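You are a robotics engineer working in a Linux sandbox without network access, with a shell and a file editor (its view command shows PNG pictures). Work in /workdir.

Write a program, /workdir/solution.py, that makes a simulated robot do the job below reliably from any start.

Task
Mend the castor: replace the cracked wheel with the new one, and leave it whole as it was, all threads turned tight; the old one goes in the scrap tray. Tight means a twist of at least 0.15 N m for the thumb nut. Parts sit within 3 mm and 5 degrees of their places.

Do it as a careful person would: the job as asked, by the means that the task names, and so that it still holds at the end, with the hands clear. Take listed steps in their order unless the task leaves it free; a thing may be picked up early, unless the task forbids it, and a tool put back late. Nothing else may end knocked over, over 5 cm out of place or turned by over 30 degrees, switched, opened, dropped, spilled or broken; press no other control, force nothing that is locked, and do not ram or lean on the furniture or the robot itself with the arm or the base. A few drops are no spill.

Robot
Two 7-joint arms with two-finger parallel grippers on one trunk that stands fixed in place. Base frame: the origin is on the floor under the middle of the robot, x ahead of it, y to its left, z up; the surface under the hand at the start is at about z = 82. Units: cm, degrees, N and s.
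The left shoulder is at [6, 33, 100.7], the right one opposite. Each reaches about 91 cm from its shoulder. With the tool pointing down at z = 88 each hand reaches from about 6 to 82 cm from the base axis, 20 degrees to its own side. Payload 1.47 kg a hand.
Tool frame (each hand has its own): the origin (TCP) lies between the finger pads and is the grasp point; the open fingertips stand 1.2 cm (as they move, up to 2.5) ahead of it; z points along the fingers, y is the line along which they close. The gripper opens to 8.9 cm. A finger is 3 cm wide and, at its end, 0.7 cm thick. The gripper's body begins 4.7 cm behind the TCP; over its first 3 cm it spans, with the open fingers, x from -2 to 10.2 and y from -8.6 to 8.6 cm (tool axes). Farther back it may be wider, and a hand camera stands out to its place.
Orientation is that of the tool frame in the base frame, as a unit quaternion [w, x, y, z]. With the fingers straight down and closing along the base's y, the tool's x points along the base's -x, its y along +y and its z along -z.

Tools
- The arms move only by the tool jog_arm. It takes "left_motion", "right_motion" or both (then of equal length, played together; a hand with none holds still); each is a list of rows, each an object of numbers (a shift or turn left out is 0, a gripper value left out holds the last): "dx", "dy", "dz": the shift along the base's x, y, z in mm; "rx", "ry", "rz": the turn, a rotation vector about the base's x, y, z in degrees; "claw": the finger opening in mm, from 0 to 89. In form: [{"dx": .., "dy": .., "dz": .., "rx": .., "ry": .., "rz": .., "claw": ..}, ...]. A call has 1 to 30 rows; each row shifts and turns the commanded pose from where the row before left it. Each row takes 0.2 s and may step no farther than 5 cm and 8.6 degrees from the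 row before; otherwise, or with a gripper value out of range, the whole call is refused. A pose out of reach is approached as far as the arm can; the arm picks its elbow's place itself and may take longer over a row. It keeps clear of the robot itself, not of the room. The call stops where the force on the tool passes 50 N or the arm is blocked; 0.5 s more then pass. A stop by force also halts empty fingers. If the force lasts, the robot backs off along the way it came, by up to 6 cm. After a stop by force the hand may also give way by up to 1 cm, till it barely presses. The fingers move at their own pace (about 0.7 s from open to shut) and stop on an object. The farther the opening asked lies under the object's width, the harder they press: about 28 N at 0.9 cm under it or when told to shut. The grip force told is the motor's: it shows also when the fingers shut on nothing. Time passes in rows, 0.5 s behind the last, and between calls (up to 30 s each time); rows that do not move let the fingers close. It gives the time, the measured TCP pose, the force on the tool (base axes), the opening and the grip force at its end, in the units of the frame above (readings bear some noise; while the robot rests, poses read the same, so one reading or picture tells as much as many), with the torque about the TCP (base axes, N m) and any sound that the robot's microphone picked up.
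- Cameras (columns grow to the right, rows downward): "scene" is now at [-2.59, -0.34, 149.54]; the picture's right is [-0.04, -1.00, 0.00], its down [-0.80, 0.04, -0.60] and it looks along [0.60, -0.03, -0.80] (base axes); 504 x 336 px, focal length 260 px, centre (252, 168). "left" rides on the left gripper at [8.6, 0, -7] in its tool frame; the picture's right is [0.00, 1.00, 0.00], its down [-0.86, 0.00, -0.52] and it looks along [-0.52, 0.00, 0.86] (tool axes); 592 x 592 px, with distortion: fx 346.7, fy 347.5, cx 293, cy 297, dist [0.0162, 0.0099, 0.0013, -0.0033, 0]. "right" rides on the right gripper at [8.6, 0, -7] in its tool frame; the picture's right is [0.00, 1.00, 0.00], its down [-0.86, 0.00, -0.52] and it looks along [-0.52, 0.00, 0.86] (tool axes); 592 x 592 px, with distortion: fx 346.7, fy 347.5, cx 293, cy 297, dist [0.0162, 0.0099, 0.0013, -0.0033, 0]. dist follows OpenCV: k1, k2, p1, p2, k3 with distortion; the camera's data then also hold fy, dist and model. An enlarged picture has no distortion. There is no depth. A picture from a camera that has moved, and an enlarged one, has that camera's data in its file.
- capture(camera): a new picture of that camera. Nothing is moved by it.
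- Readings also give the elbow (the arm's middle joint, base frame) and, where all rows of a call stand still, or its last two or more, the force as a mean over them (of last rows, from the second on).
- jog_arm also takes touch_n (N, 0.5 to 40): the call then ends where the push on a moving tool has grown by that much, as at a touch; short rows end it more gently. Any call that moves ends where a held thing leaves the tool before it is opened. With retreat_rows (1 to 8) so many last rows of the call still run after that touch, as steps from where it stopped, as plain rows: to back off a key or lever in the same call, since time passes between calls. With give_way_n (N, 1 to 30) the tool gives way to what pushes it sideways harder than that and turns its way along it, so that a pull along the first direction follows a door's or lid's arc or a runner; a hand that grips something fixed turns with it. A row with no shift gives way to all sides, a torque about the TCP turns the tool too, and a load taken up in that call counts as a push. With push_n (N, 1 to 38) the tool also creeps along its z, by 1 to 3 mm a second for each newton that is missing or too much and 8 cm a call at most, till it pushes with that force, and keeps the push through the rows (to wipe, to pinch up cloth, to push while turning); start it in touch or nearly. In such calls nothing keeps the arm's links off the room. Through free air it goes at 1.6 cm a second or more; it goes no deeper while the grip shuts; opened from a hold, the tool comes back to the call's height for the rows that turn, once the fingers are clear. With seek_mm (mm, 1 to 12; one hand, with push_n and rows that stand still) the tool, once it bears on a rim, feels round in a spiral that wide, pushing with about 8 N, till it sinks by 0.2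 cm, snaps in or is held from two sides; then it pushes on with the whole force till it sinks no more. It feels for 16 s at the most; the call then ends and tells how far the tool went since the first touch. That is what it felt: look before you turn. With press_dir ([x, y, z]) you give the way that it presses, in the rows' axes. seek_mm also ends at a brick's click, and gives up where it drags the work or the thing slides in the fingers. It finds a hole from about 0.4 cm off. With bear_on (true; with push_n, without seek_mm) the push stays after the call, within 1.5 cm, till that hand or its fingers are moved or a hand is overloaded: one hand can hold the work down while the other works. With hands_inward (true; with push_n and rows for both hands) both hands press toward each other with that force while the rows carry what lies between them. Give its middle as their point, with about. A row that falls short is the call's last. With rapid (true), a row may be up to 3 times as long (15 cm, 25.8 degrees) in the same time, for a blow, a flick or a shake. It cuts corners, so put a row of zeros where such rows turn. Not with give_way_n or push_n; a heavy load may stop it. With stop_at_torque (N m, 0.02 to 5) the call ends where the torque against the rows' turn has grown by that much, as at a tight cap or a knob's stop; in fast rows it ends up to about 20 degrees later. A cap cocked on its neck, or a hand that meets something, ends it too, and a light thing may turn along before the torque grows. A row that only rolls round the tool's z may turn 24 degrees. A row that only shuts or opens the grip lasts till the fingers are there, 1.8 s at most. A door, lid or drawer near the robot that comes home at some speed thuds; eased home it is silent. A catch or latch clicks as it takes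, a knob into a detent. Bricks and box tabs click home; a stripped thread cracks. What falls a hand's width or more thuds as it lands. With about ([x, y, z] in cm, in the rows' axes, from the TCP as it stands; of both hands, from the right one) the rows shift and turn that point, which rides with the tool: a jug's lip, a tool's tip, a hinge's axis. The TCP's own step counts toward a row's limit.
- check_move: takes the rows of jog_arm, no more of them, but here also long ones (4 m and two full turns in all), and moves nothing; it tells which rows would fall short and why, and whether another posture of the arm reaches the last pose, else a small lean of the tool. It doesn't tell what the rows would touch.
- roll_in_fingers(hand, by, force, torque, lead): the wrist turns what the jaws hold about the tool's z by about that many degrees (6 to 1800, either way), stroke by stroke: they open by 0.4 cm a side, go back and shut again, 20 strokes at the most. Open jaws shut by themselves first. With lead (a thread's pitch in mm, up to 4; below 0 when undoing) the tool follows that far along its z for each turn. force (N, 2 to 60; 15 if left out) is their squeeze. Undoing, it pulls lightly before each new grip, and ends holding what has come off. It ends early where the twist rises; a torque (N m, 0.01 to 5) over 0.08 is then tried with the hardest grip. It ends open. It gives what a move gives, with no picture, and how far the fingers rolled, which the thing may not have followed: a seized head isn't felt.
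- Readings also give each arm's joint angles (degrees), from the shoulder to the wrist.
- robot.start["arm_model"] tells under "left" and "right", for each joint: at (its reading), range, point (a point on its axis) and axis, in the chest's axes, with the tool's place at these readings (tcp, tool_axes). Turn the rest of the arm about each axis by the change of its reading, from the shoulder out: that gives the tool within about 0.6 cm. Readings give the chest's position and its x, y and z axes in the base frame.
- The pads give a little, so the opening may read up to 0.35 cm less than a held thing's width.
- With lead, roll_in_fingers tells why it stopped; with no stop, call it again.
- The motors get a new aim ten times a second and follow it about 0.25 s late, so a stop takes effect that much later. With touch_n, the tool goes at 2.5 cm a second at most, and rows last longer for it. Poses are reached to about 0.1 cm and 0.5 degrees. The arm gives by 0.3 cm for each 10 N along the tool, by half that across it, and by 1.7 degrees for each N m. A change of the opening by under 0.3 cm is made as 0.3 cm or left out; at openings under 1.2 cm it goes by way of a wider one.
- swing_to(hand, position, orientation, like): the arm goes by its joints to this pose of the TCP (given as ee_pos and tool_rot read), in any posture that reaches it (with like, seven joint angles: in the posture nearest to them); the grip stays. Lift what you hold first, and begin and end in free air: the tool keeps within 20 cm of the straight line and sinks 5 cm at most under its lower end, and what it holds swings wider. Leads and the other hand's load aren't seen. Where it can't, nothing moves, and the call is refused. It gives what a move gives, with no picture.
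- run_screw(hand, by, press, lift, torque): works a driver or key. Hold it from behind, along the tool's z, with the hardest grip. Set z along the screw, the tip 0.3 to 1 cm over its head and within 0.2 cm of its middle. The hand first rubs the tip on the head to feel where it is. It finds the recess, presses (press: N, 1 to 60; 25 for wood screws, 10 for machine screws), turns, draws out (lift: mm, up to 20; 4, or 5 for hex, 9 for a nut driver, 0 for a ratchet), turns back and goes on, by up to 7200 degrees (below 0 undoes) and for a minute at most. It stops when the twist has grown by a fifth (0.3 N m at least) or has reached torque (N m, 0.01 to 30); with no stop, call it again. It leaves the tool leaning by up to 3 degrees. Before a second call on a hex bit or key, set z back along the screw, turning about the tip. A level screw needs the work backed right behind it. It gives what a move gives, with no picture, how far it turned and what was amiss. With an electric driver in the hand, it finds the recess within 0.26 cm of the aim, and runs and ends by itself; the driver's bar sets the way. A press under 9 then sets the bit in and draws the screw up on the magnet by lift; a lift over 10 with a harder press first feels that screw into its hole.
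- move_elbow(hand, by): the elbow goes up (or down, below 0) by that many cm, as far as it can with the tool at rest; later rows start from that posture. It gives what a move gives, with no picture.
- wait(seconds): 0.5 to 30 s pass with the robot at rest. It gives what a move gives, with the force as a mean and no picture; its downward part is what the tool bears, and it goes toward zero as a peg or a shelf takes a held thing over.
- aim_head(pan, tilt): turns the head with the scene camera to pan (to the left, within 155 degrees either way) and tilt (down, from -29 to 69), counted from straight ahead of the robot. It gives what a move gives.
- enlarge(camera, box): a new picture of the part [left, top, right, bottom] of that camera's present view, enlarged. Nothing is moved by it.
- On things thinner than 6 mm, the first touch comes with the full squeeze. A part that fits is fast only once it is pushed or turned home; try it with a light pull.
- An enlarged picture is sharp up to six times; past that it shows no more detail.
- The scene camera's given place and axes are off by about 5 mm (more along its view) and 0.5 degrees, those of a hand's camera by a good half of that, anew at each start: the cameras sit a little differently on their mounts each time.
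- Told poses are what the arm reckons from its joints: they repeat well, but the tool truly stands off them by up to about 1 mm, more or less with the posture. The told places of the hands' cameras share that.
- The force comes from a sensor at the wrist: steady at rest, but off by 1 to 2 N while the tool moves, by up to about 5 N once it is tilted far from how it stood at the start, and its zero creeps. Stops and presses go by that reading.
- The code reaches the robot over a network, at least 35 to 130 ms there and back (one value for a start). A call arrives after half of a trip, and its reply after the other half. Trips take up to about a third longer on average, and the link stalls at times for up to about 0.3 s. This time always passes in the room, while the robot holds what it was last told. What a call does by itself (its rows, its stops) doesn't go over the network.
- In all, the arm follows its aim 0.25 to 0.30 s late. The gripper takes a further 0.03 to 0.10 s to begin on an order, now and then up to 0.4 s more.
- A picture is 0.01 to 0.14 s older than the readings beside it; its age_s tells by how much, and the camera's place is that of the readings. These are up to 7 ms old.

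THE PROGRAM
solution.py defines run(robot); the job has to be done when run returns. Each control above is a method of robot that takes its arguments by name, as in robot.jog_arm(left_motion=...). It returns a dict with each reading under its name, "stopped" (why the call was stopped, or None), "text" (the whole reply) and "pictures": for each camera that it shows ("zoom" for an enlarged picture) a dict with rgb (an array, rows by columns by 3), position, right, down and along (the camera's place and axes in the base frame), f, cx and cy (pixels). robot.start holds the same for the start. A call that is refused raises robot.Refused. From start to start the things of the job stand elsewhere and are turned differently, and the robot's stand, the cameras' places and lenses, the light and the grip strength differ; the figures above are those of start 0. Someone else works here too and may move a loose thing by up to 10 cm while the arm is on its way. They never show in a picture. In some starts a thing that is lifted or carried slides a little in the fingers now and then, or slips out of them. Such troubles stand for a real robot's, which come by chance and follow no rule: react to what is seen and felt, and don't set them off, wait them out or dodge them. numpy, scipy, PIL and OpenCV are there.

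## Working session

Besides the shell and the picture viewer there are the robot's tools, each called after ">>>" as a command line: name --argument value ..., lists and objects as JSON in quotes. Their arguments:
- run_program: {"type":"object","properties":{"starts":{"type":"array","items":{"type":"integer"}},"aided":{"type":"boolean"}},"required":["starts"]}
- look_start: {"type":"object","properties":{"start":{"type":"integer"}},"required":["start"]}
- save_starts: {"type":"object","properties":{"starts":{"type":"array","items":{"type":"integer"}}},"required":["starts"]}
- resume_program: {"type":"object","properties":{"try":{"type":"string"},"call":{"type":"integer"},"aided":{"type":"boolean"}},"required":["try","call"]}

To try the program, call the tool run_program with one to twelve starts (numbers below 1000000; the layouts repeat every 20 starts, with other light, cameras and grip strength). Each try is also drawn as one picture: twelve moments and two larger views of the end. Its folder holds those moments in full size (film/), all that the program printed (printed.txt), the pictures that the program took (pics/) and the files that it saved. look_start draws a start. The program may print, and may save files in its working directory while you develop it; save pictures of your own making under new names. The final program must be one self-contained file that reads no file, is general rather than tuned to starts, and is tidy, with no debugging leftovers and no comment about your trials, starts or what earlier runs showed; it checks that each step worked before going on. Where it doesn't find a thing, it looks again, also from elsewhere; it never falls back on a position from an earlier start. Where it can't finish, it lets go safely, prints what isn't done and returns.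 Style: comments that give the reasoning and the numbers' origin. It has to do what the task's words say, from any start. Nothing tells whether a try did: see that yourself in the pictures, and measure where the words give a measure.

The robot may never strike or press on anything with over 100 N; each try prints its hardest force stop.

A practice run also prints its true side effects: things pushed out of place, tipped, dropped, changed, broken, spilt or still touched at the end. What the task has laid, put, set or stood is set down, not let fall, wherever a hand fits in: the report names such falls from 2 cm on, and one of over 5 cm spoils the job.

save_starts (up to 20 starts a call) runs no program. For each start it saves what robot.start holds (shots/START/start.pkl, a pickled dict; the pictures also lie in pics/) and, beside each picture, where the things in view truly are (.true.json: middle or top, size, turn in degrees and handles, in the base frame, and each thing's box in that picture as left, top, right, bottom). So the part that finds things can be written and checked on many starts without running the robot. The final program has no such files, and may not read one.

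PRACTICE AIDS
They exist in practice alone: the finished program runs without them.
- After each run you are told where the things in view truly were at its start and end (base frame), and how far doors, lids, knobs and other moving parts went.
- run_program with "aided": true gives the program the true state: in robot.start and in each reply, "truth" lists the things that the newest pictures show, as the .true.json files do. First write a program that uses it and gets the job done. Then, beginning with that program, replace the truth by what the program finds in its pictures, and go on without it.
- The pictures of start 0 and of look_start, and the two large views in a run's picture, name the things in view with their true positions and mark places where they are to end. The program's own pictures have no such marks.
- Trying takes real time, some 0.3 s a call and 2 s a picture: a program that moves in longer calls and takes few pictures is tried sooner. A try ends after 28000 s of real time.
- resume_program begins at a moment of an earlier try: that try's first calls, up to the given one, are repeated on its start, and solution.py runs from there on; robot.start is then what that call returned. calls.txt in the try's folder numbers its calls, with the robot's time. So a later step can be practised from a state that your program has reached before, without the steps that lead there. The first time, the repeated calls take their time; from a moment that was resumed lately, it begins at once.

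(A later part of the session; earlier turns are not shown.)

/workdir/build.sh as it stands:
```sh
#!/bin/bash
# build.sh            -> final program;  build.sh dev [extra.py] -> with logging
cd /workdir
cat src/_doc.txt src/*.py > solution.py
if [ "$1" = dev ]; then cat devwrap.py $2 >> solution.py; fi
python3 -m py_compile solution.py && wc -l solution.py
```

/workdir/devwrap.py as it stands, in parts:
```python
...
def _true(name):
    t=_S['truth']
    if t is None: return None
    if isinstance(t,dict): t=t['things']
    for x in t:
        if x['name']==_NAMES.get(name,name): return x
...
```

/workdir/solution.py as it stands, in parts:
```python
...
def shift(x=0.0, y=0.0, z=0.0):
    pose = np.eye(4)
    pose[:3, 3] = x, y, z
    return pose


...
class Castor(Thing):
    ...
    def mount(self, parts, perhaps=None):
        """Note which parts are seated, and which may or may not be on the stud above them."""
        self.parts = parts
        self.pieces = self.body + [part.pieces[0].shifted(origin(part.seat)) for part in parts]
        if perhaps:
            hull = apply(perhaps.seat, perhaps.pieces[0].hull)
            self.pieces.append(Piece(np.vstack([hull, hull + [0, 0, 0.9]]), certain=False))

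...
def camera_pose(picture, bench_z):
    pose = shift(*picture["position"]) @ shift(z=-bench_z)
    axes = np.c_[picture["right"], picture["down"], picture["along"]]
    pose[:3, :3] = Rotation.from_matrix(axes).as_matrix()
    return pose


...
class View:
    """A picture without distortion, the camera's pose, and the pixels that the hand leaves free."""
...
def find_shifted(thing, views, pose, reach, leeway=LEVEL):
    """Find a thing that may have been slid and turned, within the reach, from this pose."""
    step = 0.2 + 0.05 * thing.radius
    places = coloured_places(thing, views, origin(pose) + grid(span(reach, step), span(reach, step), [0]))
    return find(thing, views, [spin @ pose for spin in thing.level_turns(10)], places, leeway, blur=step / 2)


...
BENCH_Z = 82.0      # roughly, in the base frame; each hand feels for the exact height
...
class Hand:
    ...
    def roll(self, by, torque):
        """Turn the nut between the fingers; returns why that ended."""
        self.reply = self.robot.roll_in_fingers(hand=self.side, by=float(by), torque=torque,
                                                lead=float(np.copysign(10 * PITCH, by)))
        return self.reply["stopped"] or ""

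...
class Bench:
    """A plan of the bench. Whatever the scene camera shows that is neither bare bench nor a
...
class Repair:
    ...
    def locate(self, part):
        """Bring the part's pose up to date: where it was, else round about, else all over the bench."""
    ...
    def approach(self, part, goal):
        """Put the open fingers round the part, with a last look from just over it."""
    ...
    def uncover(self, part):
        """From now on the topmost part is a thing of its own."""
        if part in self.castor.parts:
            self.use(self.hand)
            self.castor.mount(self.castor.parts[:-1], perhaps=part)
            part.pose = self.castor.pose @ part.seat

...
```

>>> run_program --starts '[1000,2101,3202,4303,5404,6505,7606,8707,9808,10909,11017,12118]'

```text
start 1000: the program ran to its end; ended at 734 s after 211 calls; force stops 0; side effects: none; picture: runs/039_start1000/film.png
truly, at the start (base frame, cm): wheel middle [52.7, -17.7, 83.1], turned -7.0 degrees; black cover plate middle [49.7, 2.0, 87.3], turned -90.0 degrees; thumb nut middle [48.0, 2.0, 88.5], turned -90.0 degrees; cracked wheel middle [48.0, 2.0, 85.8], turned -90.0 degrees; scrap top [48.0, 20.0, 82.4], turned -90.0 degrees; scrap tray middle [48.0, 20.0, 83.2], turned -90.0 degrees; castor housing middle [49.0, 2.0, 85.4], turned -90.0 degrees; pen pot middle [63.0, 6.0, 86.9], turned 90.0 degrees; sponge middle [63.0, -10.0, 83.6]; silver binder clip arm middle [63.9, -22.3, 83.4], turned to -0.0 degrees (shut 0.0, open 30.0); black binder clip arm middle [62.1, -29.7, 83.4], turned to -0.0 degrees (shut 0.0, open 30.0); silver binder clip middle [64.0, -23.1, 82.7], turned -170.0 degrees; black binder clip middle [61.3, -30.0, 82.7],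 turned 110.0 degrees; sharpener crank middle [73.0, 27.6, 93.2], turned to 0.0 degrees (shut 0.0, open 360.0)
truly, at the end (base frame, cm): wheel middle [48.0, 2.0, 85.8], turned -9.0 degrees; black cover plate middle [49.7, 1.9, 87.3], turned -90.0 degrees; thumb nut middle [48.0, 2.0, 88.5], turned -80.0 degrees; cracked wheel middle [48.1, 20.0, 83.5], turned -90.0 degrees; scrap top [48.0, 20.0, 82.4], turned -90.0 degrees; scrap tray middle [48.0, 20.0, 83.2], turned -90.0 degrees
truly, parts that move: silver binder clip arm turns from 0 (shut) to 30 (open) degrees: -0 at the start, -0 to -0 on the way, -0 at the end; black binder clip arm turns from 0 (shut) to 30 (open) degrees: -0 at the start, -0 to -0 on the way, -0 at the end; sharpener crank turns from 0 (shut) to 360 (open) degrees: 0 at the start, 0 to 0 on the way, 0 at the end
Done: take the thumb nut off.
Done: take the cover plate off.
Done: put the cracked wheel in the scrap tray.
Done: fit the new wheel.
Done: put the cover plate back.
Done: screw the thumb nut on tight.
Done: see that the cracked wheel is still in the tray.

start 2101: the program ran to its end; ended at 712 s after 212 calls; force stops 0; side effects: none; picture: runs/039_start2101/film.png
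truly, at the start (base frame, cm): wheel middle [41.5, -6.3, 83.1], turned 150.0 degrees; black cover plate middle [39.7, 7.0, 87.3], turned -90.0 degrees; thumb nut middle [38.0, 7.0, 88.5], turned -90.0 degrees; cracked wheel middle [38.0, 7.0, 85.8], turned -90.0 degrees; scrap top [38.0, 25.0, 82.4], turned -90.0 degrees; sponge middle [53.0, -5.0, 83.6]; castor housing middle [39.0, 7.0, 85.4], turned -90.0 degrees; scrap tray middle [38.0, 25.0, 83.2], turned -90.0 degrees; silver binder clip arm middle [53.9, -17.3, 83.4], turned to -0.0 degrees (shut 0.0, open 30.0); silver binder clip middle [54.0, -18.2, 82.7], turned -170.0 degrees; pen pot middle [53.0, 11.0, 86.9], turned 90.0 degrees; black binder clip arm middle [52.1, -24.7, 83.4], turned to -0.0 degrees (shut 0.0, open 30.0); black binder clip middle [51.3, -25.0, 82.7], turned 110.0 degrees; sharpener crank middle [63.0, 32.6, 93.2], turned to 0.0 degrees (shut 0.0, open 360.0); white marking chalk middle [62.8, -15.1, 82.3], turned 115.0 degrees; masking tape middle [55.0, -35.0, 83.2], turned 90.0 degrees
truly, at the end (base frame, cm): wheel middle [37.9, 7.1, 85.8], turned 147.0 degrees; black cover plate middle [39.6, 7.1, 87.3], turned -91.0 degrees; thumb nut middle [37.9, 7.1, 88.5], turned 113.0 degrees; cracked wheel middle [38.1, 25.1, 83.5], turned -80.0 degrees; scrap top [38.0, 25.0, 82.4], turned -90.0 degrees; scrap tray middle [38.0, 25.0, 83.2], turned -90.0 degrees; masking tape middle [55.0, -35.0, 83.2], turned 90.0 degrees; black binder clip arm middle [52.1, -24.7, 83.4], turned to -0.0 degrees (shut 0.0, open 30.0); sharpener crank middle [63.0, 32.6, 93.2], turned to 0.0 degrees (shut 0.0, open 360.0); black binder clip middle [51.3, -25.0, 82.7], turned 110.0 degrees; black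 pattern weight middle [57.0, -52.0, 84.7], turned 90.0 degrees
truly, parts that move: silver binder clip arm turns from 0 (shut) to 30 (open) degrees: -0 at the start, -0 to -0 on the way, -0 at the end; black binder clip arm turns from 0 (shut) to 30 (open) degrees: -0 at the start, -0 to -0 on the way, -0 at the end; sharpener crank turns from 0 (shut) to 360 (open) degrees: 0 at the start, 0 to 0 on the way, 0 at the end
Done: take the thumb nut off.
Done: take the cover plate off.
Done: put the cracked wheel in the scrap tray.
Done: fit the new wheel.
Done: put the cover plate back.
Done: screw the thumb nut on tight.
Done: see that the cracked wheel is still in the tray.

start 3202: the program ran to its end; ended at 741 s after 210 calls; force stops 0; side effects: none; picture: runs/039_start3202/film.png
truly, at the start (base frame, cm): wheel middle [46.6, -28.0, 83.1], turned -57.0 degrees; black cover plate middle [44.8, -13.0, 87.3], turned -90.0 degrees; thumb nut middle [43.0, -13.0, 88.5], turned -90.0 degrees; cracked wheel middle [43.0, -13.0, 85.8], turned -90.0 degrees; scrap top [43.0, 5.0, 82.4], turned -90.0 degrees; sharpener crank middle [68.0, 12.6, 93.2], turned to 0.0 degrees (shut 0.0, open 360.0); scrap tray middle [43.0, 5.0, 83.2], turned -90.0 degrees; pen pot middle [58.0, -9.0, 86.9], turned 90.0 degrees; castor housing middle [44.0, -13.0, 85.4], turned -90.0 degrees; sponge middle [58.0, -25.0, 83.6]; silver binder clip arm middle [58.9, -37.3, 83.4], turned to -0.0 degrees (shut 0.0, open 30.0); black binder clip arm middle [57.1, -44.7, 83.4], turned to -0.0 degrees (shut 0.0, open 30.0); silver binder clip middle [59.0, -38.2, 82.7], turned -170.0 degrees; black binder clip middle [56.4, -45.0, 82.7], turned 110.0 degrees
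truly, at the end (base frame, cm): wheel middle [43.0, -13.0, 85.8], turned -59.0 degrees; black cover plate middle [44.7, -13.0, 87.3], turned -89.0 degrees; thumb nut middle [43.0, -13.0, 88.5], turned 177.0 degrees; cracked wheel middle [43.0, 5.0, 83.5], turned -90.0 degrees; scrap top [43.0, 5.0, 82.4], turned -90.0 degrees; black binder clip arm middle [57.1, -44.7, 83.4], turned to -0.0 degrees (shut 0.0, open 30.0); black binder clip middle [56.4, -45.0, 82.7], turned 110.0 degrees; silver binder clip arm middle [58.9, -37.3, 83.4], turned to -0.0 degrees (shut 0.0, open 30.0); castor housing middle [44.0, -13.0, 85.4], turned -90.0 degrees; silver binder clip middle [59.0, -38.2, 82.7], turned -170.0 degrees
truly, parts that move: sharpener crank turns from 0 (shut) to 360 (open) degrees: 0 at the start, 0 to 0 on the way, 0 at the end; silver binder clip arm turns from 0 (shut) to 30 (open) degrees: -0 at the start, -0 to -0 on the way, -0 at the end; black binder clip arm turns from 0 (shut) to 30 (open) degrees: -0 at the start, -0 to -0 on the way, -0 at the end
Done: take the thumb nut off.
Done: take the cover plate off.
Done: put the cracked wheel in the scrap tray.
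Done: fit the new wheel.
Trying again: the cover plate has moved.
Done: put the cover plate back.
Done: screw the thumb nut on tight.
Done: see that the cracked wheel is still in the tray.

start 4303: the program ran to its end; ended at 791 s after 222 calls; force stops 0; side effects: none; picture: runs/039_start4303/film.png
truly, at the start (base frame, cm): wheel middle [42.1, -21.3, 83.1], turned -107.0 degrees; black cover plate middle [49.7, -8.0, 87.3], turned -90.0 degrees; thumb nut middle [48.0, -8.0, 88.5], turned -90.0 degrees; cracked wheel middle [48.0, -8.0, 85.8], turned -90.0 degrees; scrap top [48.0, 10.0, 82.4], turned -90.0 degrees; scrap tray middle [48.0, 10.0, 83.2], turned -90.0 degrees; castor housing middle [49.0, -8.0, 85.4], turned -90.0 degrees; pen pot middle [63.0, -4.0, 86.9], turned 90.0 degrees; sharpener crank middle [73.0, 17.6, 93.2], turned to 0.0 degrees (shut 0.0, open 360.0); sponge middle [63.0, -20.0, 83.6]
truly, at the end (base frame, cm): wheel middle [48.0, -8.0, 85.8], turned -106.0 degrees; black cover plate middle [49.8, -8.0, 87.3], turned -90.0 degrees; thumb nut middle [47.9, -8.1, 88.5], turned 29.0 degrees; cracked wheel middle [48.1, 10.0, 83.5], turned -89.0 degrees; scrap top [48.0, 10.0, 82.4], turned -90.0 degrees
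truly, parts that move: sharpener crank turns from 0 (shut) to 360 (open) degrees: 0 at the start, 0 to 0 on the way, 0 at the end; silver binder clip arm turns from 0 (shut) to 30 (open) degrees: -0 at the start, -0 to -0 on the way, -0 at the end; black binder clip arm turns from 0 (shut) to 30 (open) degrees: -0 at the start, -0 to -0 on the way, -0 at the end
Done: take the thumb nut off.
Done: take the cover plate off.
Done: put the cracked wheel in the scrap tray.
Done: fit the new wheel.
Done: put the cover plate back.
Done: screw the thumb nut on tight.
Done: see that the cracked wheel is still in the tray.

start 5404: the program ran to its end; ended at 809 s after 227 calls; force stops 0; side effects: none; picture: runs/039_start5404/film.png
truly, at the start (base frame, cm): wheel middle [57.9, -14.7, 83.1], turned 29.0 degrees; black cover plate middle [54.7, -3.0, 87.3], turned -90.0 degrees; thumb nut middle [53.0, -3.0, 88.5], turned -90.0 degrees; cracked wheel middle [53.0, -3.0, 85.8], turned -90.0 degrees; scrap top [53.0, 15.0, 82.4], turned -90.0 degrees; scrap tray middle [53.0, 15.0, 83.2], turned -90.0 degrees; castor housing middle [54.0, -3.0, 85.4], turned -90.0 degrees; pen pot middle [68.0, 1.0, 86.9], turned 90.0 degrees; sharpener crank middle [78.0, 22.6, 93.2], turned to 0.0 degrees (shut 0.0, open 360.0)
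truly, at the end (base frame, cm): wheel middle [53.0, -3.0, 85.8], turned 31.0 degrees; black cover plate middle [54.7, -3.1, 87.3], turned -90.0 degrees; thumb nut middle [52.9, -3.0, 88.5], turned -1.0 degrees; cracked wheel middle [53.0, 15.0, 83.5], turned -89.0 degrees; scrap top [53.0, 15.0, 82.4], turned -90.0 degrees
truly, parts that move: sharpener crank turns from 0 (shut) to 360 (open) degrees: 0 at the start, 0 to 0 on the way, 0 at the end; silver binder clip arm turns from 0 (shut) to 30 (open) degrees: -0 at the start, -0 to -0 on the way, -0 at the end; black binder clip arm turns from 0 (shut) to 30 (open) degrees: -0 at the start, -0 to -0 on the way, -0 at the end
Done: take the thumb nut off.
Done: take the cover plate off.
Done: put the cracked wheel in the scrap tray.
Done: fit the new wheel.
Done: put the cover plate back.
Done: screw the thumb nut on tight.
Done: see that the cracked wheel is still in the tray.

start 6505: the program ran to its end; ended at 810 s after 232 calls; force stops 0; side effects: none; picture: runs/039_start6505/film.png
truly, at the start (base frame, cm): wheel middle [37.7, -17.3, 83.1], turned -180.0 degrees; black cover plate middle [39.7, -3.0, 87.3], turned -90.0 degrees; thumb nut middle [38.0, -3.0, 88.5], turned -90.0 degrees; cracked wheel middle [38.0, -3.0, 85.8], turned -90.0 degrees; scrap top [38.0, 15.0, 82.4], turned -90.0 degrees; scrap tray middle [38.0, 15.0, 83.2], turned -90.0 degrees; pen pot middle [53.0, 1.0, 86.9], turned 90.0 degrees; castor housing middle [39.0, -3.0, 85.4], turned -90.0 degrees; sharpener crank middle [63.0, 22.6, 93.2], turned to 0.0 degrees (shut 0.0, open 360.0); sponge middle [53.0, -15.0, 83.6]; silver binder clip arm middle [53.9, -27.3, 83.4], turned to -0.0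 degrees (shut 0.0, open 30.0); silver binder clip middle [54.0, -28.2, 82.7], turned -170.0 degrees; black binder clip arm middle [52.1, -34.8, 83.4], turned to -0.0 degrees (shut 0.0, open 30.0); black binder clip middle [51.3, -35.1, 82.7], turned 110.0 degrees; white marking chalk middle [62.8, -25.1, 82.3], turned 115.0 degrees
truly, at the end (base frame, cm): wheel middle [37.9, -3.0, 85.8], turned -177.0 degrees; black cover plate middle [39.7, -3.0, 87.3], turned -90.0 degrees; thumb nut middle [37.9, -3.0, 88.5], turned 25.0 degrees; cracked wheel middle [38.0, 15.1, 83.5], turned -90.0 degrees; scrap top [38.0, 15.0, 82.4], turned -90.0 degrees; black binder clip arm middle [52.1, -34.8, 83.4], turned to -0.0 degrees (shut 0.0, open 30.0); black binder clip middle [51.3, -35.1, 82.7], turned 110.0 degrees; scrap tray middle [38.0, 15.0, 83.2], turned -90.0 degrees; masking tape middle [55.0, -45.0, 83.2], turned 90.0 degrees; silver binder clip arm middle [53.9, -27.3, 83.4], turned to -0.0 degrees (shut 0.0, open 30.0); silver binder clip middle [54.0, -28.2, 82.7], turned -170.0 degrees
truly, parts that move: sharpener crank turns from 0 (shut) to 360 (open) degrees: 0 at the start, 0 to 0 on the way, 0 at the end; silver binder clip arm turns from 0 (shut) to 30 (open) degrees: -0 at the start, -0 to -0 on the way, -0 at the end; black binder clip arm turns from 0 (shut) to 30 (open) degrees: -0 at the start, -0 to -0 on the way, -0 at the end
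Done: take the thumb nut off.
Done: take the cover plate off.
Done: put the cracked wheel in the scrap tray.
Done: fit the new wheel.
Done: put the cover plate back.
Trying again: the thumb nut has moved.
Done: screw the thumb nut on tight.
Done: see that the cracked wheel is still in the tray.

start 7606: the program ran to its end; ended at 732 s after 201 calls; force stops 0; side effects: none; picture: runs/039_start7606/film.png
truly, at the start (base frame, cm): wheel middle [46.0, -22.5, 83.1], turned 34.0 degrees; black cover plate middle [44.7, -3.0, 87.3], turned -90.0 degrees; thumb nut middle [43.0, -3.0, 88.5], turned -90.0 degrees; cracked wheel middle [43.0, -3.0, 85.8], turned -90.0 degrees; scrap top [43.0, 15.0, 82.4], turned -90.0 degrees; scrap tray middle [43.0, 15.0, 83.2], turned -90.0 degrees; castor housing middle [44.0, -3.0, 85.4], turned -90.0 degrees; sponge middle [58.0, -15.0, 83.6]; pen pot middle [58.0, 1.0, 86.9], turned 90.0 degrees; silver binder clip arm middle [58.9, -27.3, 83.4], turned to -0.0 degrees (shut 0.0, open 30.0); sharpener crank middle [68.0, 22.6, 93.2], turned to 0.0 degrees (shut 0.0, open 360.0); silver binder clip middle [59.0, -28.2, 82.7], turned -170.0 degrees; black binder clip arm middle [57.1, -34.8, 83.4], turned to -0.0 degrees (shut 0.0, open 30.0); black binder clip middle [56.3, -35.1, 82.7], turned 110.0 degrees; white marking chalk middle [67.8, -25.1, 82.3], turned 115.0 degrees
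truly, at the end (base frame, cm): wheel middle [43.0, -3.0, 85.8], turned 36.0 degrees; black cover plate middle [44.7, -3.0, 87.3], turned -90.0 degrees; thumb nut middle [42.9, -3.0, 88.5], turned 79.0 degrees; cracked wheel middle [43.1, 15.1, 83.5], turned -89.0 degrees; scrap top [43.0, 15.0, 82.4], turned -90.0 degrees; black binder clip arm middle [57.1, -34.8, 83.4], turned to -0.0 degrees (shut 0.0, open 30.0); scrap tray middle [43.0, 15.0, 83.2], turned -90.0 degrees; black binder clip middle [56.3, -35.1, 82.7], turned 110.0 degrees; masking tape middle [60.0, -45.0, 83.2], turned 90.0 degrees
truly, parts that move: silver binder clip arm turns from 0 (shut) to 30 (open) degrees: -0 at the start, -0 to -0 on the way, -0 at the end; sharpener crank turns from 0 (shut) to 360 (open) degrees: 0 at the start, 0 to 0 on the way, 0 at the end; black binder clip arm turns from 0 (shut) to 30 (open) degrees: -0 at the start, -0 to -0 on the way, -0 at the end
Done: take the thumb nut off.
Done: take the cover plate off.
Done: put the cracked wheel in the scrap tray.
Done: fit the new wheel.
Done: put the cover plate back.
Done: screw the thumb nut on tight.
Done: see that the cracked wheel is still in the tray.

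start 8707: the program ran to its end; ended at 714 s after 207 calls; force stops 0; side effects: none; picture: runs/039_start8707/film.png
truly, at the start (base frame, cm): wheel middle [51.6, -17.4, 83.1], turned -25.0 degrees; black cover plate middle [49.7, -3.0, 87.3], turned -90.0 degrees; thumb nut middle [48.0, -3.0, 88.5], turned -90.0 degrees; cracked wheel middle [48.0, -3.0, 85.8], turned -90.0 degrees; scrap top [48.0, 15.0, 82.4], turned -90.0 degrees; scrap tray middle [48.0, 15.0, 83.2], turned -90.0 degrees; castor housing middle [49.0, -3.0, 85.4], turned -90.0 degrees; pen pot middle [63.0, 1.0, 86.9], turned 90.0 degrees; sharpener crank middle [73.0, 22.6, 93.2], turned to 0.0 degrees (shut 0.0, open 360.0); sponge middle [63.0, -15.0, 83.6]; silver binder clip arm middle [63.9, -27.3, 83.4], turned to -0.0 degrees (shut 0.0, open 30.0); silver binder clip middle [64.0, -28.1, 82.7], turned -170.0 degrees; black binder clip arm middle [62.1, -34.7, 83.4], turned to -0.0 degrees (shut 0.0, open 30.0); black binder clip middle [61.3, -35.0, 82.7], turned 110.0 degrees
truly, at the end (base frame, cm): wheel middle [47.9, -3.1, 85.8], turned -21.0 degrees; black cover plate middle [49.7, -3.1, 87.3], turned -90.0 degrees; thumb nut middle [47.9, -3.1, 88.5], turned -116.0 degrees; cracked wheel middle [47.9, 15.1, 83.5], turned -90.0 degrees; scrap top [48.0, 15.0, 82.4], turned -90.0 degrees; scrap tray middle [48.0, 15.0, 83.2], turned -90.0 degrees
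truly, parts that move: sharpener crank turns from 0 (shut) to 360 (open) degrees: 0 at the start, 0 to 0 on the way, 0 at the end; silver binder clip arm turns from 0 (shut) to 30 (open) degrees: -0 at the start, -0 to -0 on the way, -0 at the end; black binder clip arm turns from 0 (shut) to 30 (open) degrees: -0 at the start, -0 to -0 on the way, -0 at the end
Done: take the thumb nut off.
Done: take the cover plate off.
Done: put the cracked wheel in the scrap tray.
Done: fit the new wheel.
Done: put the cover plate back.
Done: screw the thumb nut on tight.
Done: see that the cracked wheel is still in the tray.

start 9808: the program ran to its end; ended at 805 s after 233 calls; force stops 0; side effects: none; picture: runs/039_start9808/film.png
truly, at the start (base frame, cm): wheel middle [57.4, -18.8, 83.1], turned 165.0 degrees; black cover plate middle [54.7, 2.0, 87.3], turned -90.0 degrees; thumb nut middle [53.0, 2.0, 88.5], turned -90.0 degrees; cracked wheel middle [53.0, 2.0, 85.8], turned -90.0 degrees; scrap top [53.0, 20.0, 82.4], turned -90.0 degrees; scrap tray middle [53.0, 20.0, 83.2], turned -90.0 degrees; castor housing middle [54.0, 2.0, 85.4], turned -90.0 degrees; pen pot middle [68.0, 6.0, 86.9], turned 90.0 degrees; sponge middle [68.0, -10.0, 83.6]; sharpener crank middle [78.0, 27.6, 93.2], turned to 0.0 degrees (shut 0.0, open 360.0); silver binder clip arm middle [68.9, -22.3, 83.4], turned to -0.0 degrees (shut 0.0, open 30.0); silver binder clip middle [69.0, -23.1, 82.7], turned -170.0 degrees
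truly, at the end (base frame, cm): wheel middle [53.0, 2.0, 85.8], turned 162.0 degrees; black cover plate middle [54.6, 1.9, 87.3], turned -90.0 degrees; thumb nut middle [52.9, 2.0, 88.5], turned 49.0 degrees; cracked wheel middle [53.1, 20.0, 83.5], turned -84.0 degrees; scrap top [53.0, 20.0, 82.4], turned -90.0 degrees
truly, parts that move: sharpener crank turns from 0 (shut) to 360 (open) degrees: 0 at the start, 0 to 0 on the way, 0 at the end; silver binder clip arm turns from 0 (shut) to 30 (open) degrees: -0 at the start, -0 to -0 on the way, -0 at the end; black binder clip arm turns from 0 (shut) to 30 (open) degrees: -0 at the start, -0 to -0 on the way, -0 at the end
Done: take the thumb nut off.
Done: take the cover plate off.
Done: put the cracked wheel in the scrap tray.
Done: fit the new wheel.
Done: put the cover plate back.
Done: screw the thumb nut on tight.
Done: see that the cracked wheel is still in the tray.

start 10909: the program ran to its end; ended at 758 s after 212 calls; force stops 0; side effects: none; picture: runs/039_start10909/film.png
truly, at the start (base frame, cm): wheel middle [40.2, -31.2, 83.1], turned -85.0 degrees; black cover plate middle [44.7, -8.0, 87.3], turned -90.0 degrees; thumb nut middle [43.0, -8.0, 88.5], turned -90.0 degrees; cracked wheel middle [43.0, -8.0, 85.8], turned -90.0 degrees; scrap top [43.0, 10.0, 82.4], turned -90.0 degrees; scrap tray middle [43.0, 10.0, 83.2], turned -90.0 degrees; castor housing middle [44.0, -8.0, 85.4], turned -90.0 degrees; pen pot middle [58.0, -4.0, 86.9], turned 90.0 degrees; sharpener crank middle [68.0, 17.6, 93.2], turned to 0.0 degrees (shut 0.0, open 360.0); sponge middle [58.0, -20.0, 83.6]; silver binder clip arm middle [58.9, -32.3, 83.4], turned to -0.0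 degrees (shut 0.0, open 30.0); silver binder clip middle [59.0, -33.2, 82.7], turned -170.0 degrees
truly, at the end (base frame, cm): wheel middle [42.9, -8.1, 85.8], turned -82.0 degrees; black cover plate middle [44.7, -8.1, 87.3], turned -89.0 degrees; thumb nut middle [42.9, -8.1, 88.5], turned 39.0 degrees; cracked wheel middle [43.0, 10.0, 83.5], turned -89.0 degrees; scrap top [43.0, 10.0, 82.4], turned -90.0 degrees; black binder clip arm middle [57.1, -39.8, 83.4], turned to -0.0 degrees (shut 0.0, open 30.0); black binder clip middle [56.3, -40.1, 82.7], turned 110.0 degrees; silver binder clip arm middle [58.9, -32.3, 83.4], turned to -0.0 degrees (shut 0.0, open 30.0)
truly, parts that move: sharpener crank turns from 0 (shut) to 360 (open) degrees: 0 at the start, 0 to 0 on the way, 0 at the end; silver binder clip arm turns from 0 (shut) to 30 (open) degrees: -0 at the start, -0 to -0 on the way, -0 at the end; black binder clip arm turns from 0 (shut) to 30 (open) degrees: -0 at the start, -0 to -0 on the way, -0 at the end
Done: take the thumb nut off.
Done: take the cover plate off.
Done: put the cracked wheel in the scrap tray.
Done: fit the new wheel.
Done: put the cover plate back.
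Done: screw the thumb nut on tight.
Done: see that the cracked wheel is still in the tray.

start 11017: the program ran to its end; ended at 713 s after 223 calls; force stops 0; side effects: none; picture: runs/039_start11017/film.png
truly, at the start (base frame, cm): wheel middle [48.2, -9.9, 83.1], turned -44.0 degrees; black cover plate middle [49.7, 2.0, 87.3], turned -90.0 degrees; thumb nut middle [48.0, 2.0, 88.5], turned -90.0 degrees; cracked wheel middle [48.0, 2.0, 85.8], turned -90.0 degrees; scrap top [48.0, 20.0, 82.4], turned -90.0 degrees; castor housing middle [49.0, 2.0, 85.4], turned -90.0 degrees; scrap tray middle [48.0, 20.0, 83.2], turned -90.0 degrees; sponge middle [63.0, -10.0, 83.6]; pen pot middle [63.0, 6.0, 86.9], turned 90.0 degrees; silver binder clip arm middle [63.9, -22.3, 83.4], turned to -0.0 degrees (shut 0.0, open 30.0); silver binder clip middle [64.0, -23.2, 82.7], turned -170.0 degrees; black binder clip arm middle [62.1, -29.8, 83.4], turned to -0.0 degrees (shut 0.0, open 30.0); black binder clip middle [61.3, -30.1, 82.7], turned 110.0 degrees; sharpener crank middle [73.0, 27.6, 93.2], turned to 0.0 degrees (shut 0.0, open 360.0)
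truly, at the end (base frame, cm): wheel middle [48.0, 2.0, 85.8], turned -38.0 degrees; black cover plate middle [49.7, 2.0, 87.3], turned -90.0 degrees; thumb nut middle [47.9, 2.0, 88.5], turned 138.0 degrees; cracked wheel middle [48.0, 20.0, 83.5], turned -90.0 degrees; scrap top [48.0, 20.0, 82.4], turned -90.0 degrees; scrap tray middle [48.0, 20.0, 83.2], turned -90.0 degrees
truly, parts that move: silver binder clip arm turns from 0 (shut) to 30 (open) degrees: -0 at the start, -0 to -0 on the way, -0 at the end; black binder clip arm turns from 0 (shut) to 30 (open) degrees: -0 at the start, -0 to -0 on the way, -0 at the end; sharpener crank turns from 0 (shut) to 360 (open) degrees: 0 at the start, 0 to 0 on the way, 0 at the end
Done: take the thumb nut off.
Done: take the cover plate off.
Done: put the cracked wheel in the scrap tray.
Done: fit the new wheel.
Done: put the cover plate back.
Done: screw the thumb nut on tight.
Done: see that the cracked wheel is still in the tray.

start 12118: the program ran to its end; ended at 776 s after 233 calls; force stops 0; side effects: none; picture: runs/039_start12118/film.png
truly, at the start (base frame, cm): wheel middle [57.7, -13.6, 83.1], turned 106.0 degrees; black cover plate middle [55.0, 1.2, 87.3], turned -45.0 degrees; thumb nut middle [53.7, 0.0, 88.5], turned -45.0 degrees; cracked wheel middle [53.7, 0.0, 85.8], turned -45.0 degrees; scrap top [41.0, 12.7, 82.4], turned -45.0 degrees; scrap tray middle [41.0, 12.7, 83.2], turned -45.0 degrees; sharpener crank middle [53.3, 35.8, 93.2], turned to 0.0 degrees (shut 0.0, open 360.0); pen pot middle [61.5, 13.4, 86.9], turned 135.0 degrees; castor housing middle [54.4, 0.7, 85.4], turned -45.0 degrees
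truly, at the end (base frame, cm): wheel middle [53.8, 0.0, 85.8], turned 105.0 degrees; black cover plate middle [54.9, 1.3, 87.3], turned -45.0 degrees; thumb nut middle [53.7, 0.0, 88.5], turned 154.0 degrees; cracked wheel middle [41.1, 12.7, 83.5], turned -45.0 degrees; scrap top [41.0, 12.7, 82.4], turned -45.0 degrees; sharpener crank middle [53.3, 35.8, 93.2], turned to 0.0 degrees (shut 0.0, open 360.0); scrap tray middle [41.0, 12.7, 83.2], turned -45.0 degrees
truly, parts that move: sharpener crank turns from 0 (shut) to 360 (open) degrees: 0 at the start, 0 to 0 on the way, 0 at the end; silver binder clip arm turns from 0 (shut) to 30 (open) degrees: -0 at the start, -0 to -0 on the way, -0 at the end; black binder clip arm turns from 0 (shut) to 30 (open) degrees: -0 at the start, -0 to -0 on the way, -0 at the end
Done: take the thumb nut off.
Done: take the cover plate off.
Done: put the cracked wheel in the scrap tray.
Done: fit the new wheel.
Done: put the cover plate back.
Done: screw the thumb nut on tight.
Done: see that the cracked wheel is still in the tray.
```

View /workdir/runs/039_start6505/film.png

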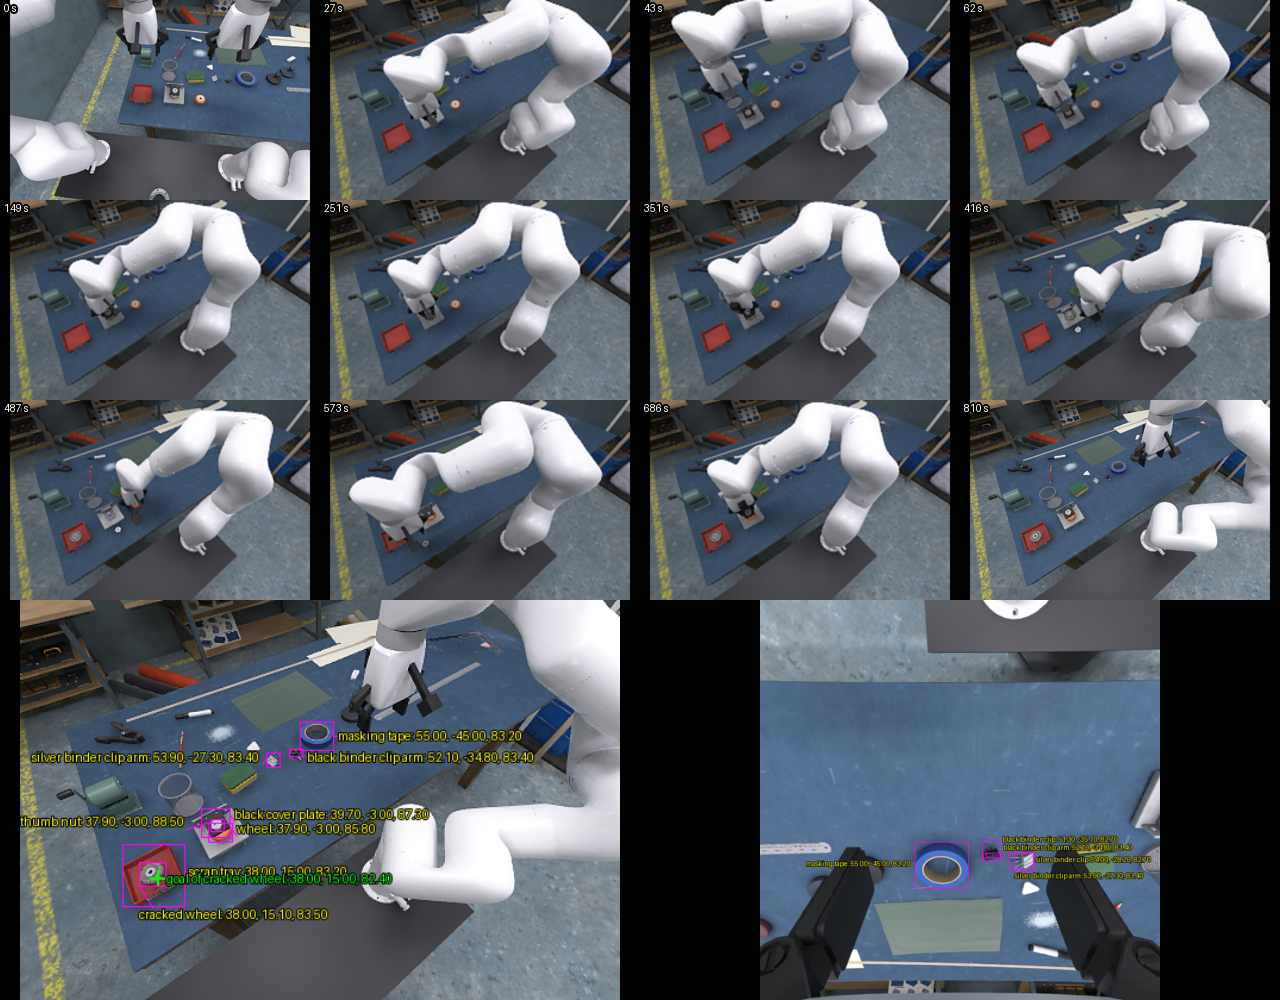

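```bash
cd /workdir; cp solution.py final_039.py; for d in runs/039_start*; do echo "$(basename $d): $(grep roll_in $d/calls.txt | tail -1 | cut -c1-200)"; done; tail -2 runs/039_start1000/calls.txt | cut -c1-160
cat > x.py <<'EOF'

def _run(robot):
    job=Repair(robot); x=None
    job.castor.mount([job.new,job.plate,job.nut])
    robot.aim_head(pan=0,tilt=55); pic=robot.enlarge(camera='scene',box=[126,84,378,252])['pictures']['zoom']; v=View(pic,camera_pose(pic,BENCH_Z))
    for t in (job.castor,job.tray): t.pose=find_shifted(t,[v],shift(50,0,0),50)
    job.old.pose=shift(z=1.5)@job.tray.pose; job.bench=Bench([v],(job.castor,job.tray))
    job.uncover(job.nut); job.locate(job.nut)
    def yaw(): return round(_true('thumb nut')['yaw']-_true('cover plate')['yaw'],1)
    print('Trying start yaw',yaw())
    for by,tq in ((120,0.17),(-120,0.16),(-120,0.35)):
        job.approach(job.nut,job.castor.pose); why=job.hand.roll(by,tq); job.locate(job.nut); job.failed_grips.clear()
        print('Trying',by,tq,'HELD' if 'asked' in why else 'turned','yaw',yaw())
EOF
./build.sh dev x.py
```

```text
039_start1000: 202 720.9 s roll_in_fingers
039_start10909: 203 741.9 s roll_in_fingers
039_start11017: 214 700.2 s roll_in_fingers
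039_start12118: 224 762.5 s roll_in_fingers
039_start2101: 203 700.1 s roll_in_fingers
039_start3202: 201 723.4 s roll_in_fingers
039_start4303: 213 778.4 s roll_in_fingers
039_start5404: 218 792.2 s roll_in_fingers
039_start6505: 223 797.5 s roll_in_fingers
039_start7606: 192 715.6 s roll_in_fingers
039_start8707: 198 701.0 s roll_in_fingers
039_start9808: 223 784.2 s roll_in_fingers
210 728.2 s enlarge
211 733.6 s jog_arm
1522 solution.py
```

>>> resume_program --try "039_start1000" --call 211 --aided true

```text
start 1000: the program ran to its end; ended at 883 s after 56 calls; force stops 0; side effects: none; picture: runs/040_start1000/film.png
truly, at the start (base frame, cm): wheel middle [52.7, -17.7, 83.1], turned -7.0 degrees; black cover plate middle [49.7, 2.0, 87.3], turned -90.0 degrees; thumb nut middle [48.0, 2.0, 88.5], turned -90.0 degrees; cracked wheel middle [48.0, 2.0, 85.8], turned -90.0 degrees; scrap top [48.0, 20.0, 82.4], turned -90.0 degrees; scrap tray middle [48.0, 20.0, 83.2], turned -90.0 degrees; castor housing middle [49.0, 2.0, 85.4], turned -90.0 degrees; pen pot middle [63.0, 6.0, 86.9], turned 90.0 degrees; sponge middle [63.0, -10.0, 83.6]; silver binder clip arm middle [63.9, -22.3, 83.4], turned to -0.0 degrees (shut 0.0, open 30.0); black binder clip arm middle [62.1, -29.7, 83.4], turned to -0.0 degrees (shut 0.0, open 30.0); silver binder clip middle [64.0, -23.1, 82.7], turned -170.0 degrees; black binder clip middle [61.3, -30.0, 82.7], turned 110.0 degrees; sharpener crank middle [73.0, 27.6, 93.2], turned to 0.0 degrees (shut 0.0, open 360.0)
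truly, at the end (base frame, cm): wheel middle [48.0, 2.0, 85.8], turned -9.0 degrees; black cover plate middle [49.7, 1.9, 87.3], turned -90.0 degrees; thumb nut middle [48.0, 2.0, 88.5], turned 25.0 degrees; cracked wheel middle [48.1, 20.0, 83.5], turned -90.0 degrees; scrap top [48.0, 20.0, 82.4], turned -90.0 degrees; castor housing middle [49.0, 2.0, 85.4], turned -90.0 degrees; pen pot middle [63.0, 6.0, 86.9], turned 90.0 degrees; scrap tray middle [48.0, 20.0, 83.2], turned -90.0 degrees; sponge middle [63.0, -10.0, 83.6]; silver binder clip arm middle [63.9, -22.3, 83.4], turned to -0.0 degrees (shut 0.0, open 30.0); silver binder clip middle [64.0, -23.1, 82.7], turned -170.0 degrees; sharpener crank middle [73.0, 27.6, 93.2], turned to 0.0 degrees (shut 0.0, open 360.0); white marking chalk middle [72.8, -20.1, 82.3], turned 115.0 degrees; red pencil middle [86.0, 0.0, 82.4], turned 158.0 degrees
truly, parts that move: silver binder clip arm turns from 0 (shut) to 30 (open) degrees: -0 at the start, -0 to -0 on the way, -0 at the end; black binder clip arm turns from 0 (shut) to 30 (open) degrees: -0 at the start, -0 to -0 on the way, -0 at the end; sharpener crank turns from 0 (shut) to 360 (open) degrees: 0 at the start, 0 to 0 on the way, 0 at the end
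1x Trying start yaw 10.0 | 1x Trying 120 0.17 HELD yaw 9.0 | 1x Trying -120 0.16 HELD yaw 6.0 | 1x Trying -120 0.35 turned yaw 115.0 DONE 0 
END robot time 883.3 calls 53 pics 13 cpu 24
```

>>> resume_program --try "039_start6505" --call 232 --aided true

```text
start 6505: the program ran to its end; ended at 957 s after 56 calls; force stops 0; side effects: none; picture: runs/041_start6505/film.png
truly, at the start (base frame, cm): wheel middle [37.7, -17.3, 83.1], turned -180.0 degrees; black cover plate middle [39.7, -3.0, 87.3], turned -90.0 degrees; thumb nut middle [38.0, -3.0, 88.5], turned -90.0 degrees; cracked wheel middle [38.0, -3.0, 85.8], turned -90.0 degrees; scrap top [38.0, 15.0, 82.4], turned -90.0 degrees; scrap tray middle [38.0, 15.0, 83.2], turned -90.0 degrees; pen pot middle [53.0, 1.0, 86.9], turned 90.0 degrees; castor housing middle [39.0, -3.0, 85.4], turned -90.0 degrees; sharpener crank middle [63.0, 22.6, 93.2], turned to 0.0 degrees (shut 0.0, open 360.0); sponge middle [53.0, -15.0, 83.6]; silver binder clip arm middle [53.9, -27.3, 83.4], turned to -0.0 degrees (shut 0.0, open 30.0); silver binder clip middle [54.0, -28.2, 82.7], turned -170.0 degrees; black binder clip arm middle [52.1, -34.8, 83.4], turned to -0.0 degrees (shut 0.0, open 30.0); black binder clip middle [51.3, -35.1, 82.7], turned 110.0 degrees; white marking chalk middle [62.8, -25.1, 82.3], turned 115.0 degrees
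truly, at the end (base frame, cm): wheel middle [37.9, -3.1, 85.8], turned -177.0 degrees; black cover plate middle [39.7, -3.0, 87.3], turned -90.0 degrees; thumb nut middle [37.9, -3.1, 88.5], turned 133.0 degrees; cracked wheel middle [38.0, 15.1, 83.5], turned -90.0 degrees; scrap top [38.0, 15.0, 82.4], turned -90.0 degrees; castor housing middle [38.9, -3.1, 85.4], turned -90.0 degrees; pen pot middle [53.0, 1.0, 86.9], turned 90.0 degrees; scrap tray middle [38.0, 15.0, 83.2], turned -90.0 degrees; sponge middle [53.0, -15.0, 83.6]; silver binder clip arm middle [53.9, -27.3, 83.4], turned to -0.0 degrees (shut 0.0, open 30.0); silver binder clip middle [54.0, -28.2, 82.7], turned -170.0 degrees; sharpener crank middle [63.0, 22.6, 93.2], turned to 0.0 degrees (shut 0.0, open 360.0); white marking chalk middle [62.8, -25.1, 82.3], turned 115.0 degrees; black binder clip arm middle [52.1, -34.8, 83.4], turned to -0.0 degrees (shut 0.0, open 30.0); black binder clip middle [51.3, -35.1, 82.7], turned 110.0 degrees; red pencil middle [76.0, -5.0, 82.4], turned 158.0 degrees
truly, parts that move: sharpener crank turns from 0 (shut) to 360 (open) degrees: 0 at the start, 0 to 0 on the way, 0 at the end; silver binder clip arm turns from 0 (shut) to 30 (open) degrees: -0 at the start, -0 to -0 on the way, -0 at the end; black binder clip arm turns from 0 (shut) to 30 (open) degrees: -0 at the start, -0 to -0 on the way, -0 at the end
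1x Trying start yaw 115.0 | 1x Trying 120 0.17 HELD yaw 114.0 | 1x Trying -120 0.16 HELD yaw 115.0 | 1x Trying -120 0.35 turned yaw 223.0 DONE 0 
END robot time 956.7 calls 53 pics 13 cpu 17
```

>>> resume_program --try "039_start8707" --call 207 --aided true

```text
start 8707: the program ran to its end; ended at 856 s after 56 calls; force stops 0; side effects: none; picture: runs/042_start8707/film.png
truly, at the start (base frame, cm): wheel middle [51.6, -17.4, 83.1], turned -25.0 degrees; black cover plate middle [49.7, -3.0, 87.3], turned -90.0 degrees; thumb nut middle [48.0, -3.0, 88.5], turned -90.0 degrees; cracked wheel middle [48.0, -3.0, 85.8], turned -90.0 degrees; scrap top [48.0, 15.0, 82.4], turned -90.0 degrees; scrap tray middle [48.0, 15.0, 83.2], turned -90.0 degrees; castor housing middle [49.0, -3.0, 85.4], turned -90.0 degrees; pen pot middle [63.0, 1.0, 86.9], turned 90.0 degrees; sharpener crank middle [73.0, 22.6, 93.2], turned to 0.0 degrees (shut 0.0, open 360.0); sponge middle [63.0, -15.0, 83.6]; silver binder clip arm middle [63.9, -27.3, 83.4], turned to -0.0 degrees (shut 0.0, open 30.0); silver binder clip middle [64.0, -28.1, 82.7], turned -170.0 degrees; black binder clip arm middle [62.1, -34.7, 83.4], turned to -0.0 degrees (shut 0.0, open 30.0); black binder clip middle [61.3, -35.0, 82.7], turned 110.0 degrees
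truly, at the end (base frame, cm): wheel middle [47.9, -3.1, 85.8], turned -21.0 degrees; black cover plate middle [49.7, -3.1, 87.3], turned -90.0 degrees; thumb nut middle [47.9, -3.1, 88.5], turned 1.0 degrees; cracked wheel middle [47.9, 15.1, 83.5], turned -90.0 degrees; scrap top [48.0, 15.0, 82.4], turned -90.0 degrees; castor housing middle [48.9, -3.1, 85.4], turned -89.0 degrees; pen pot middle [63.0, 1.0, 86.9], turned 90.0 degrees; scrap tray middle [48.0, 15.0, 83.2], turned -90.0 degrees; sponge middle [63.0, -15.0, 83.6]; silver binder clip arm middle [63.9, -27.3, 83.4], turned to -0.0 degrees (shut 0.0, open 30.0); silver binder clip middle [64.0, -28.1, 82.7], turned -170.0 degrees; sharpener crank middle [73.0, 22.6, 93.2], turned to 0.0 degrees (shut 0.0, open 360.0); white marking chalk middle [72.8, -25.1, 82.3], turned 115.0 degrees; black binder clip middle [61.3, -35.0, 82.7], turned 110.0 degrees; red pencil middle [86.0, -5.0, 82.4], turned 158.0 degrees
truly, parts that move: sharpener crank turns from 0 (shut) to 360 (open) degrees: 0 at the start, 0 to 0 on the way, 0 at the end; silver binder clip arm turns from 0 (shut) to 30 (open) degrees: -0 at the start, -0 to -0 on the way, -0 at the end; black binder clip arm turns from 0 (shut) to 30 (open) degrees: -0 at the start, -0 to -0 on the way, -0 at the end
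1x Trying start yaw -26.0 | 1x Trying 120 0.17 HELD yaw -27.0 | 1x Trying -120 0.16 HELD yaw -27.0 | 1x Trying -120 0.35 turned yaw 91.0 DONE 0 
END robot time 855.6 calls 53 pics 13 cpu 17
```

```bash
cd /workdir; ./build.sh; md5sum solution.py final_039.py
```

```text
1419 solution.py
9510ed0073c9d35bae71e840ec691e5d  solution.py
9510ed0073c9d35bae71e840ec691e5d  final_039.py
```

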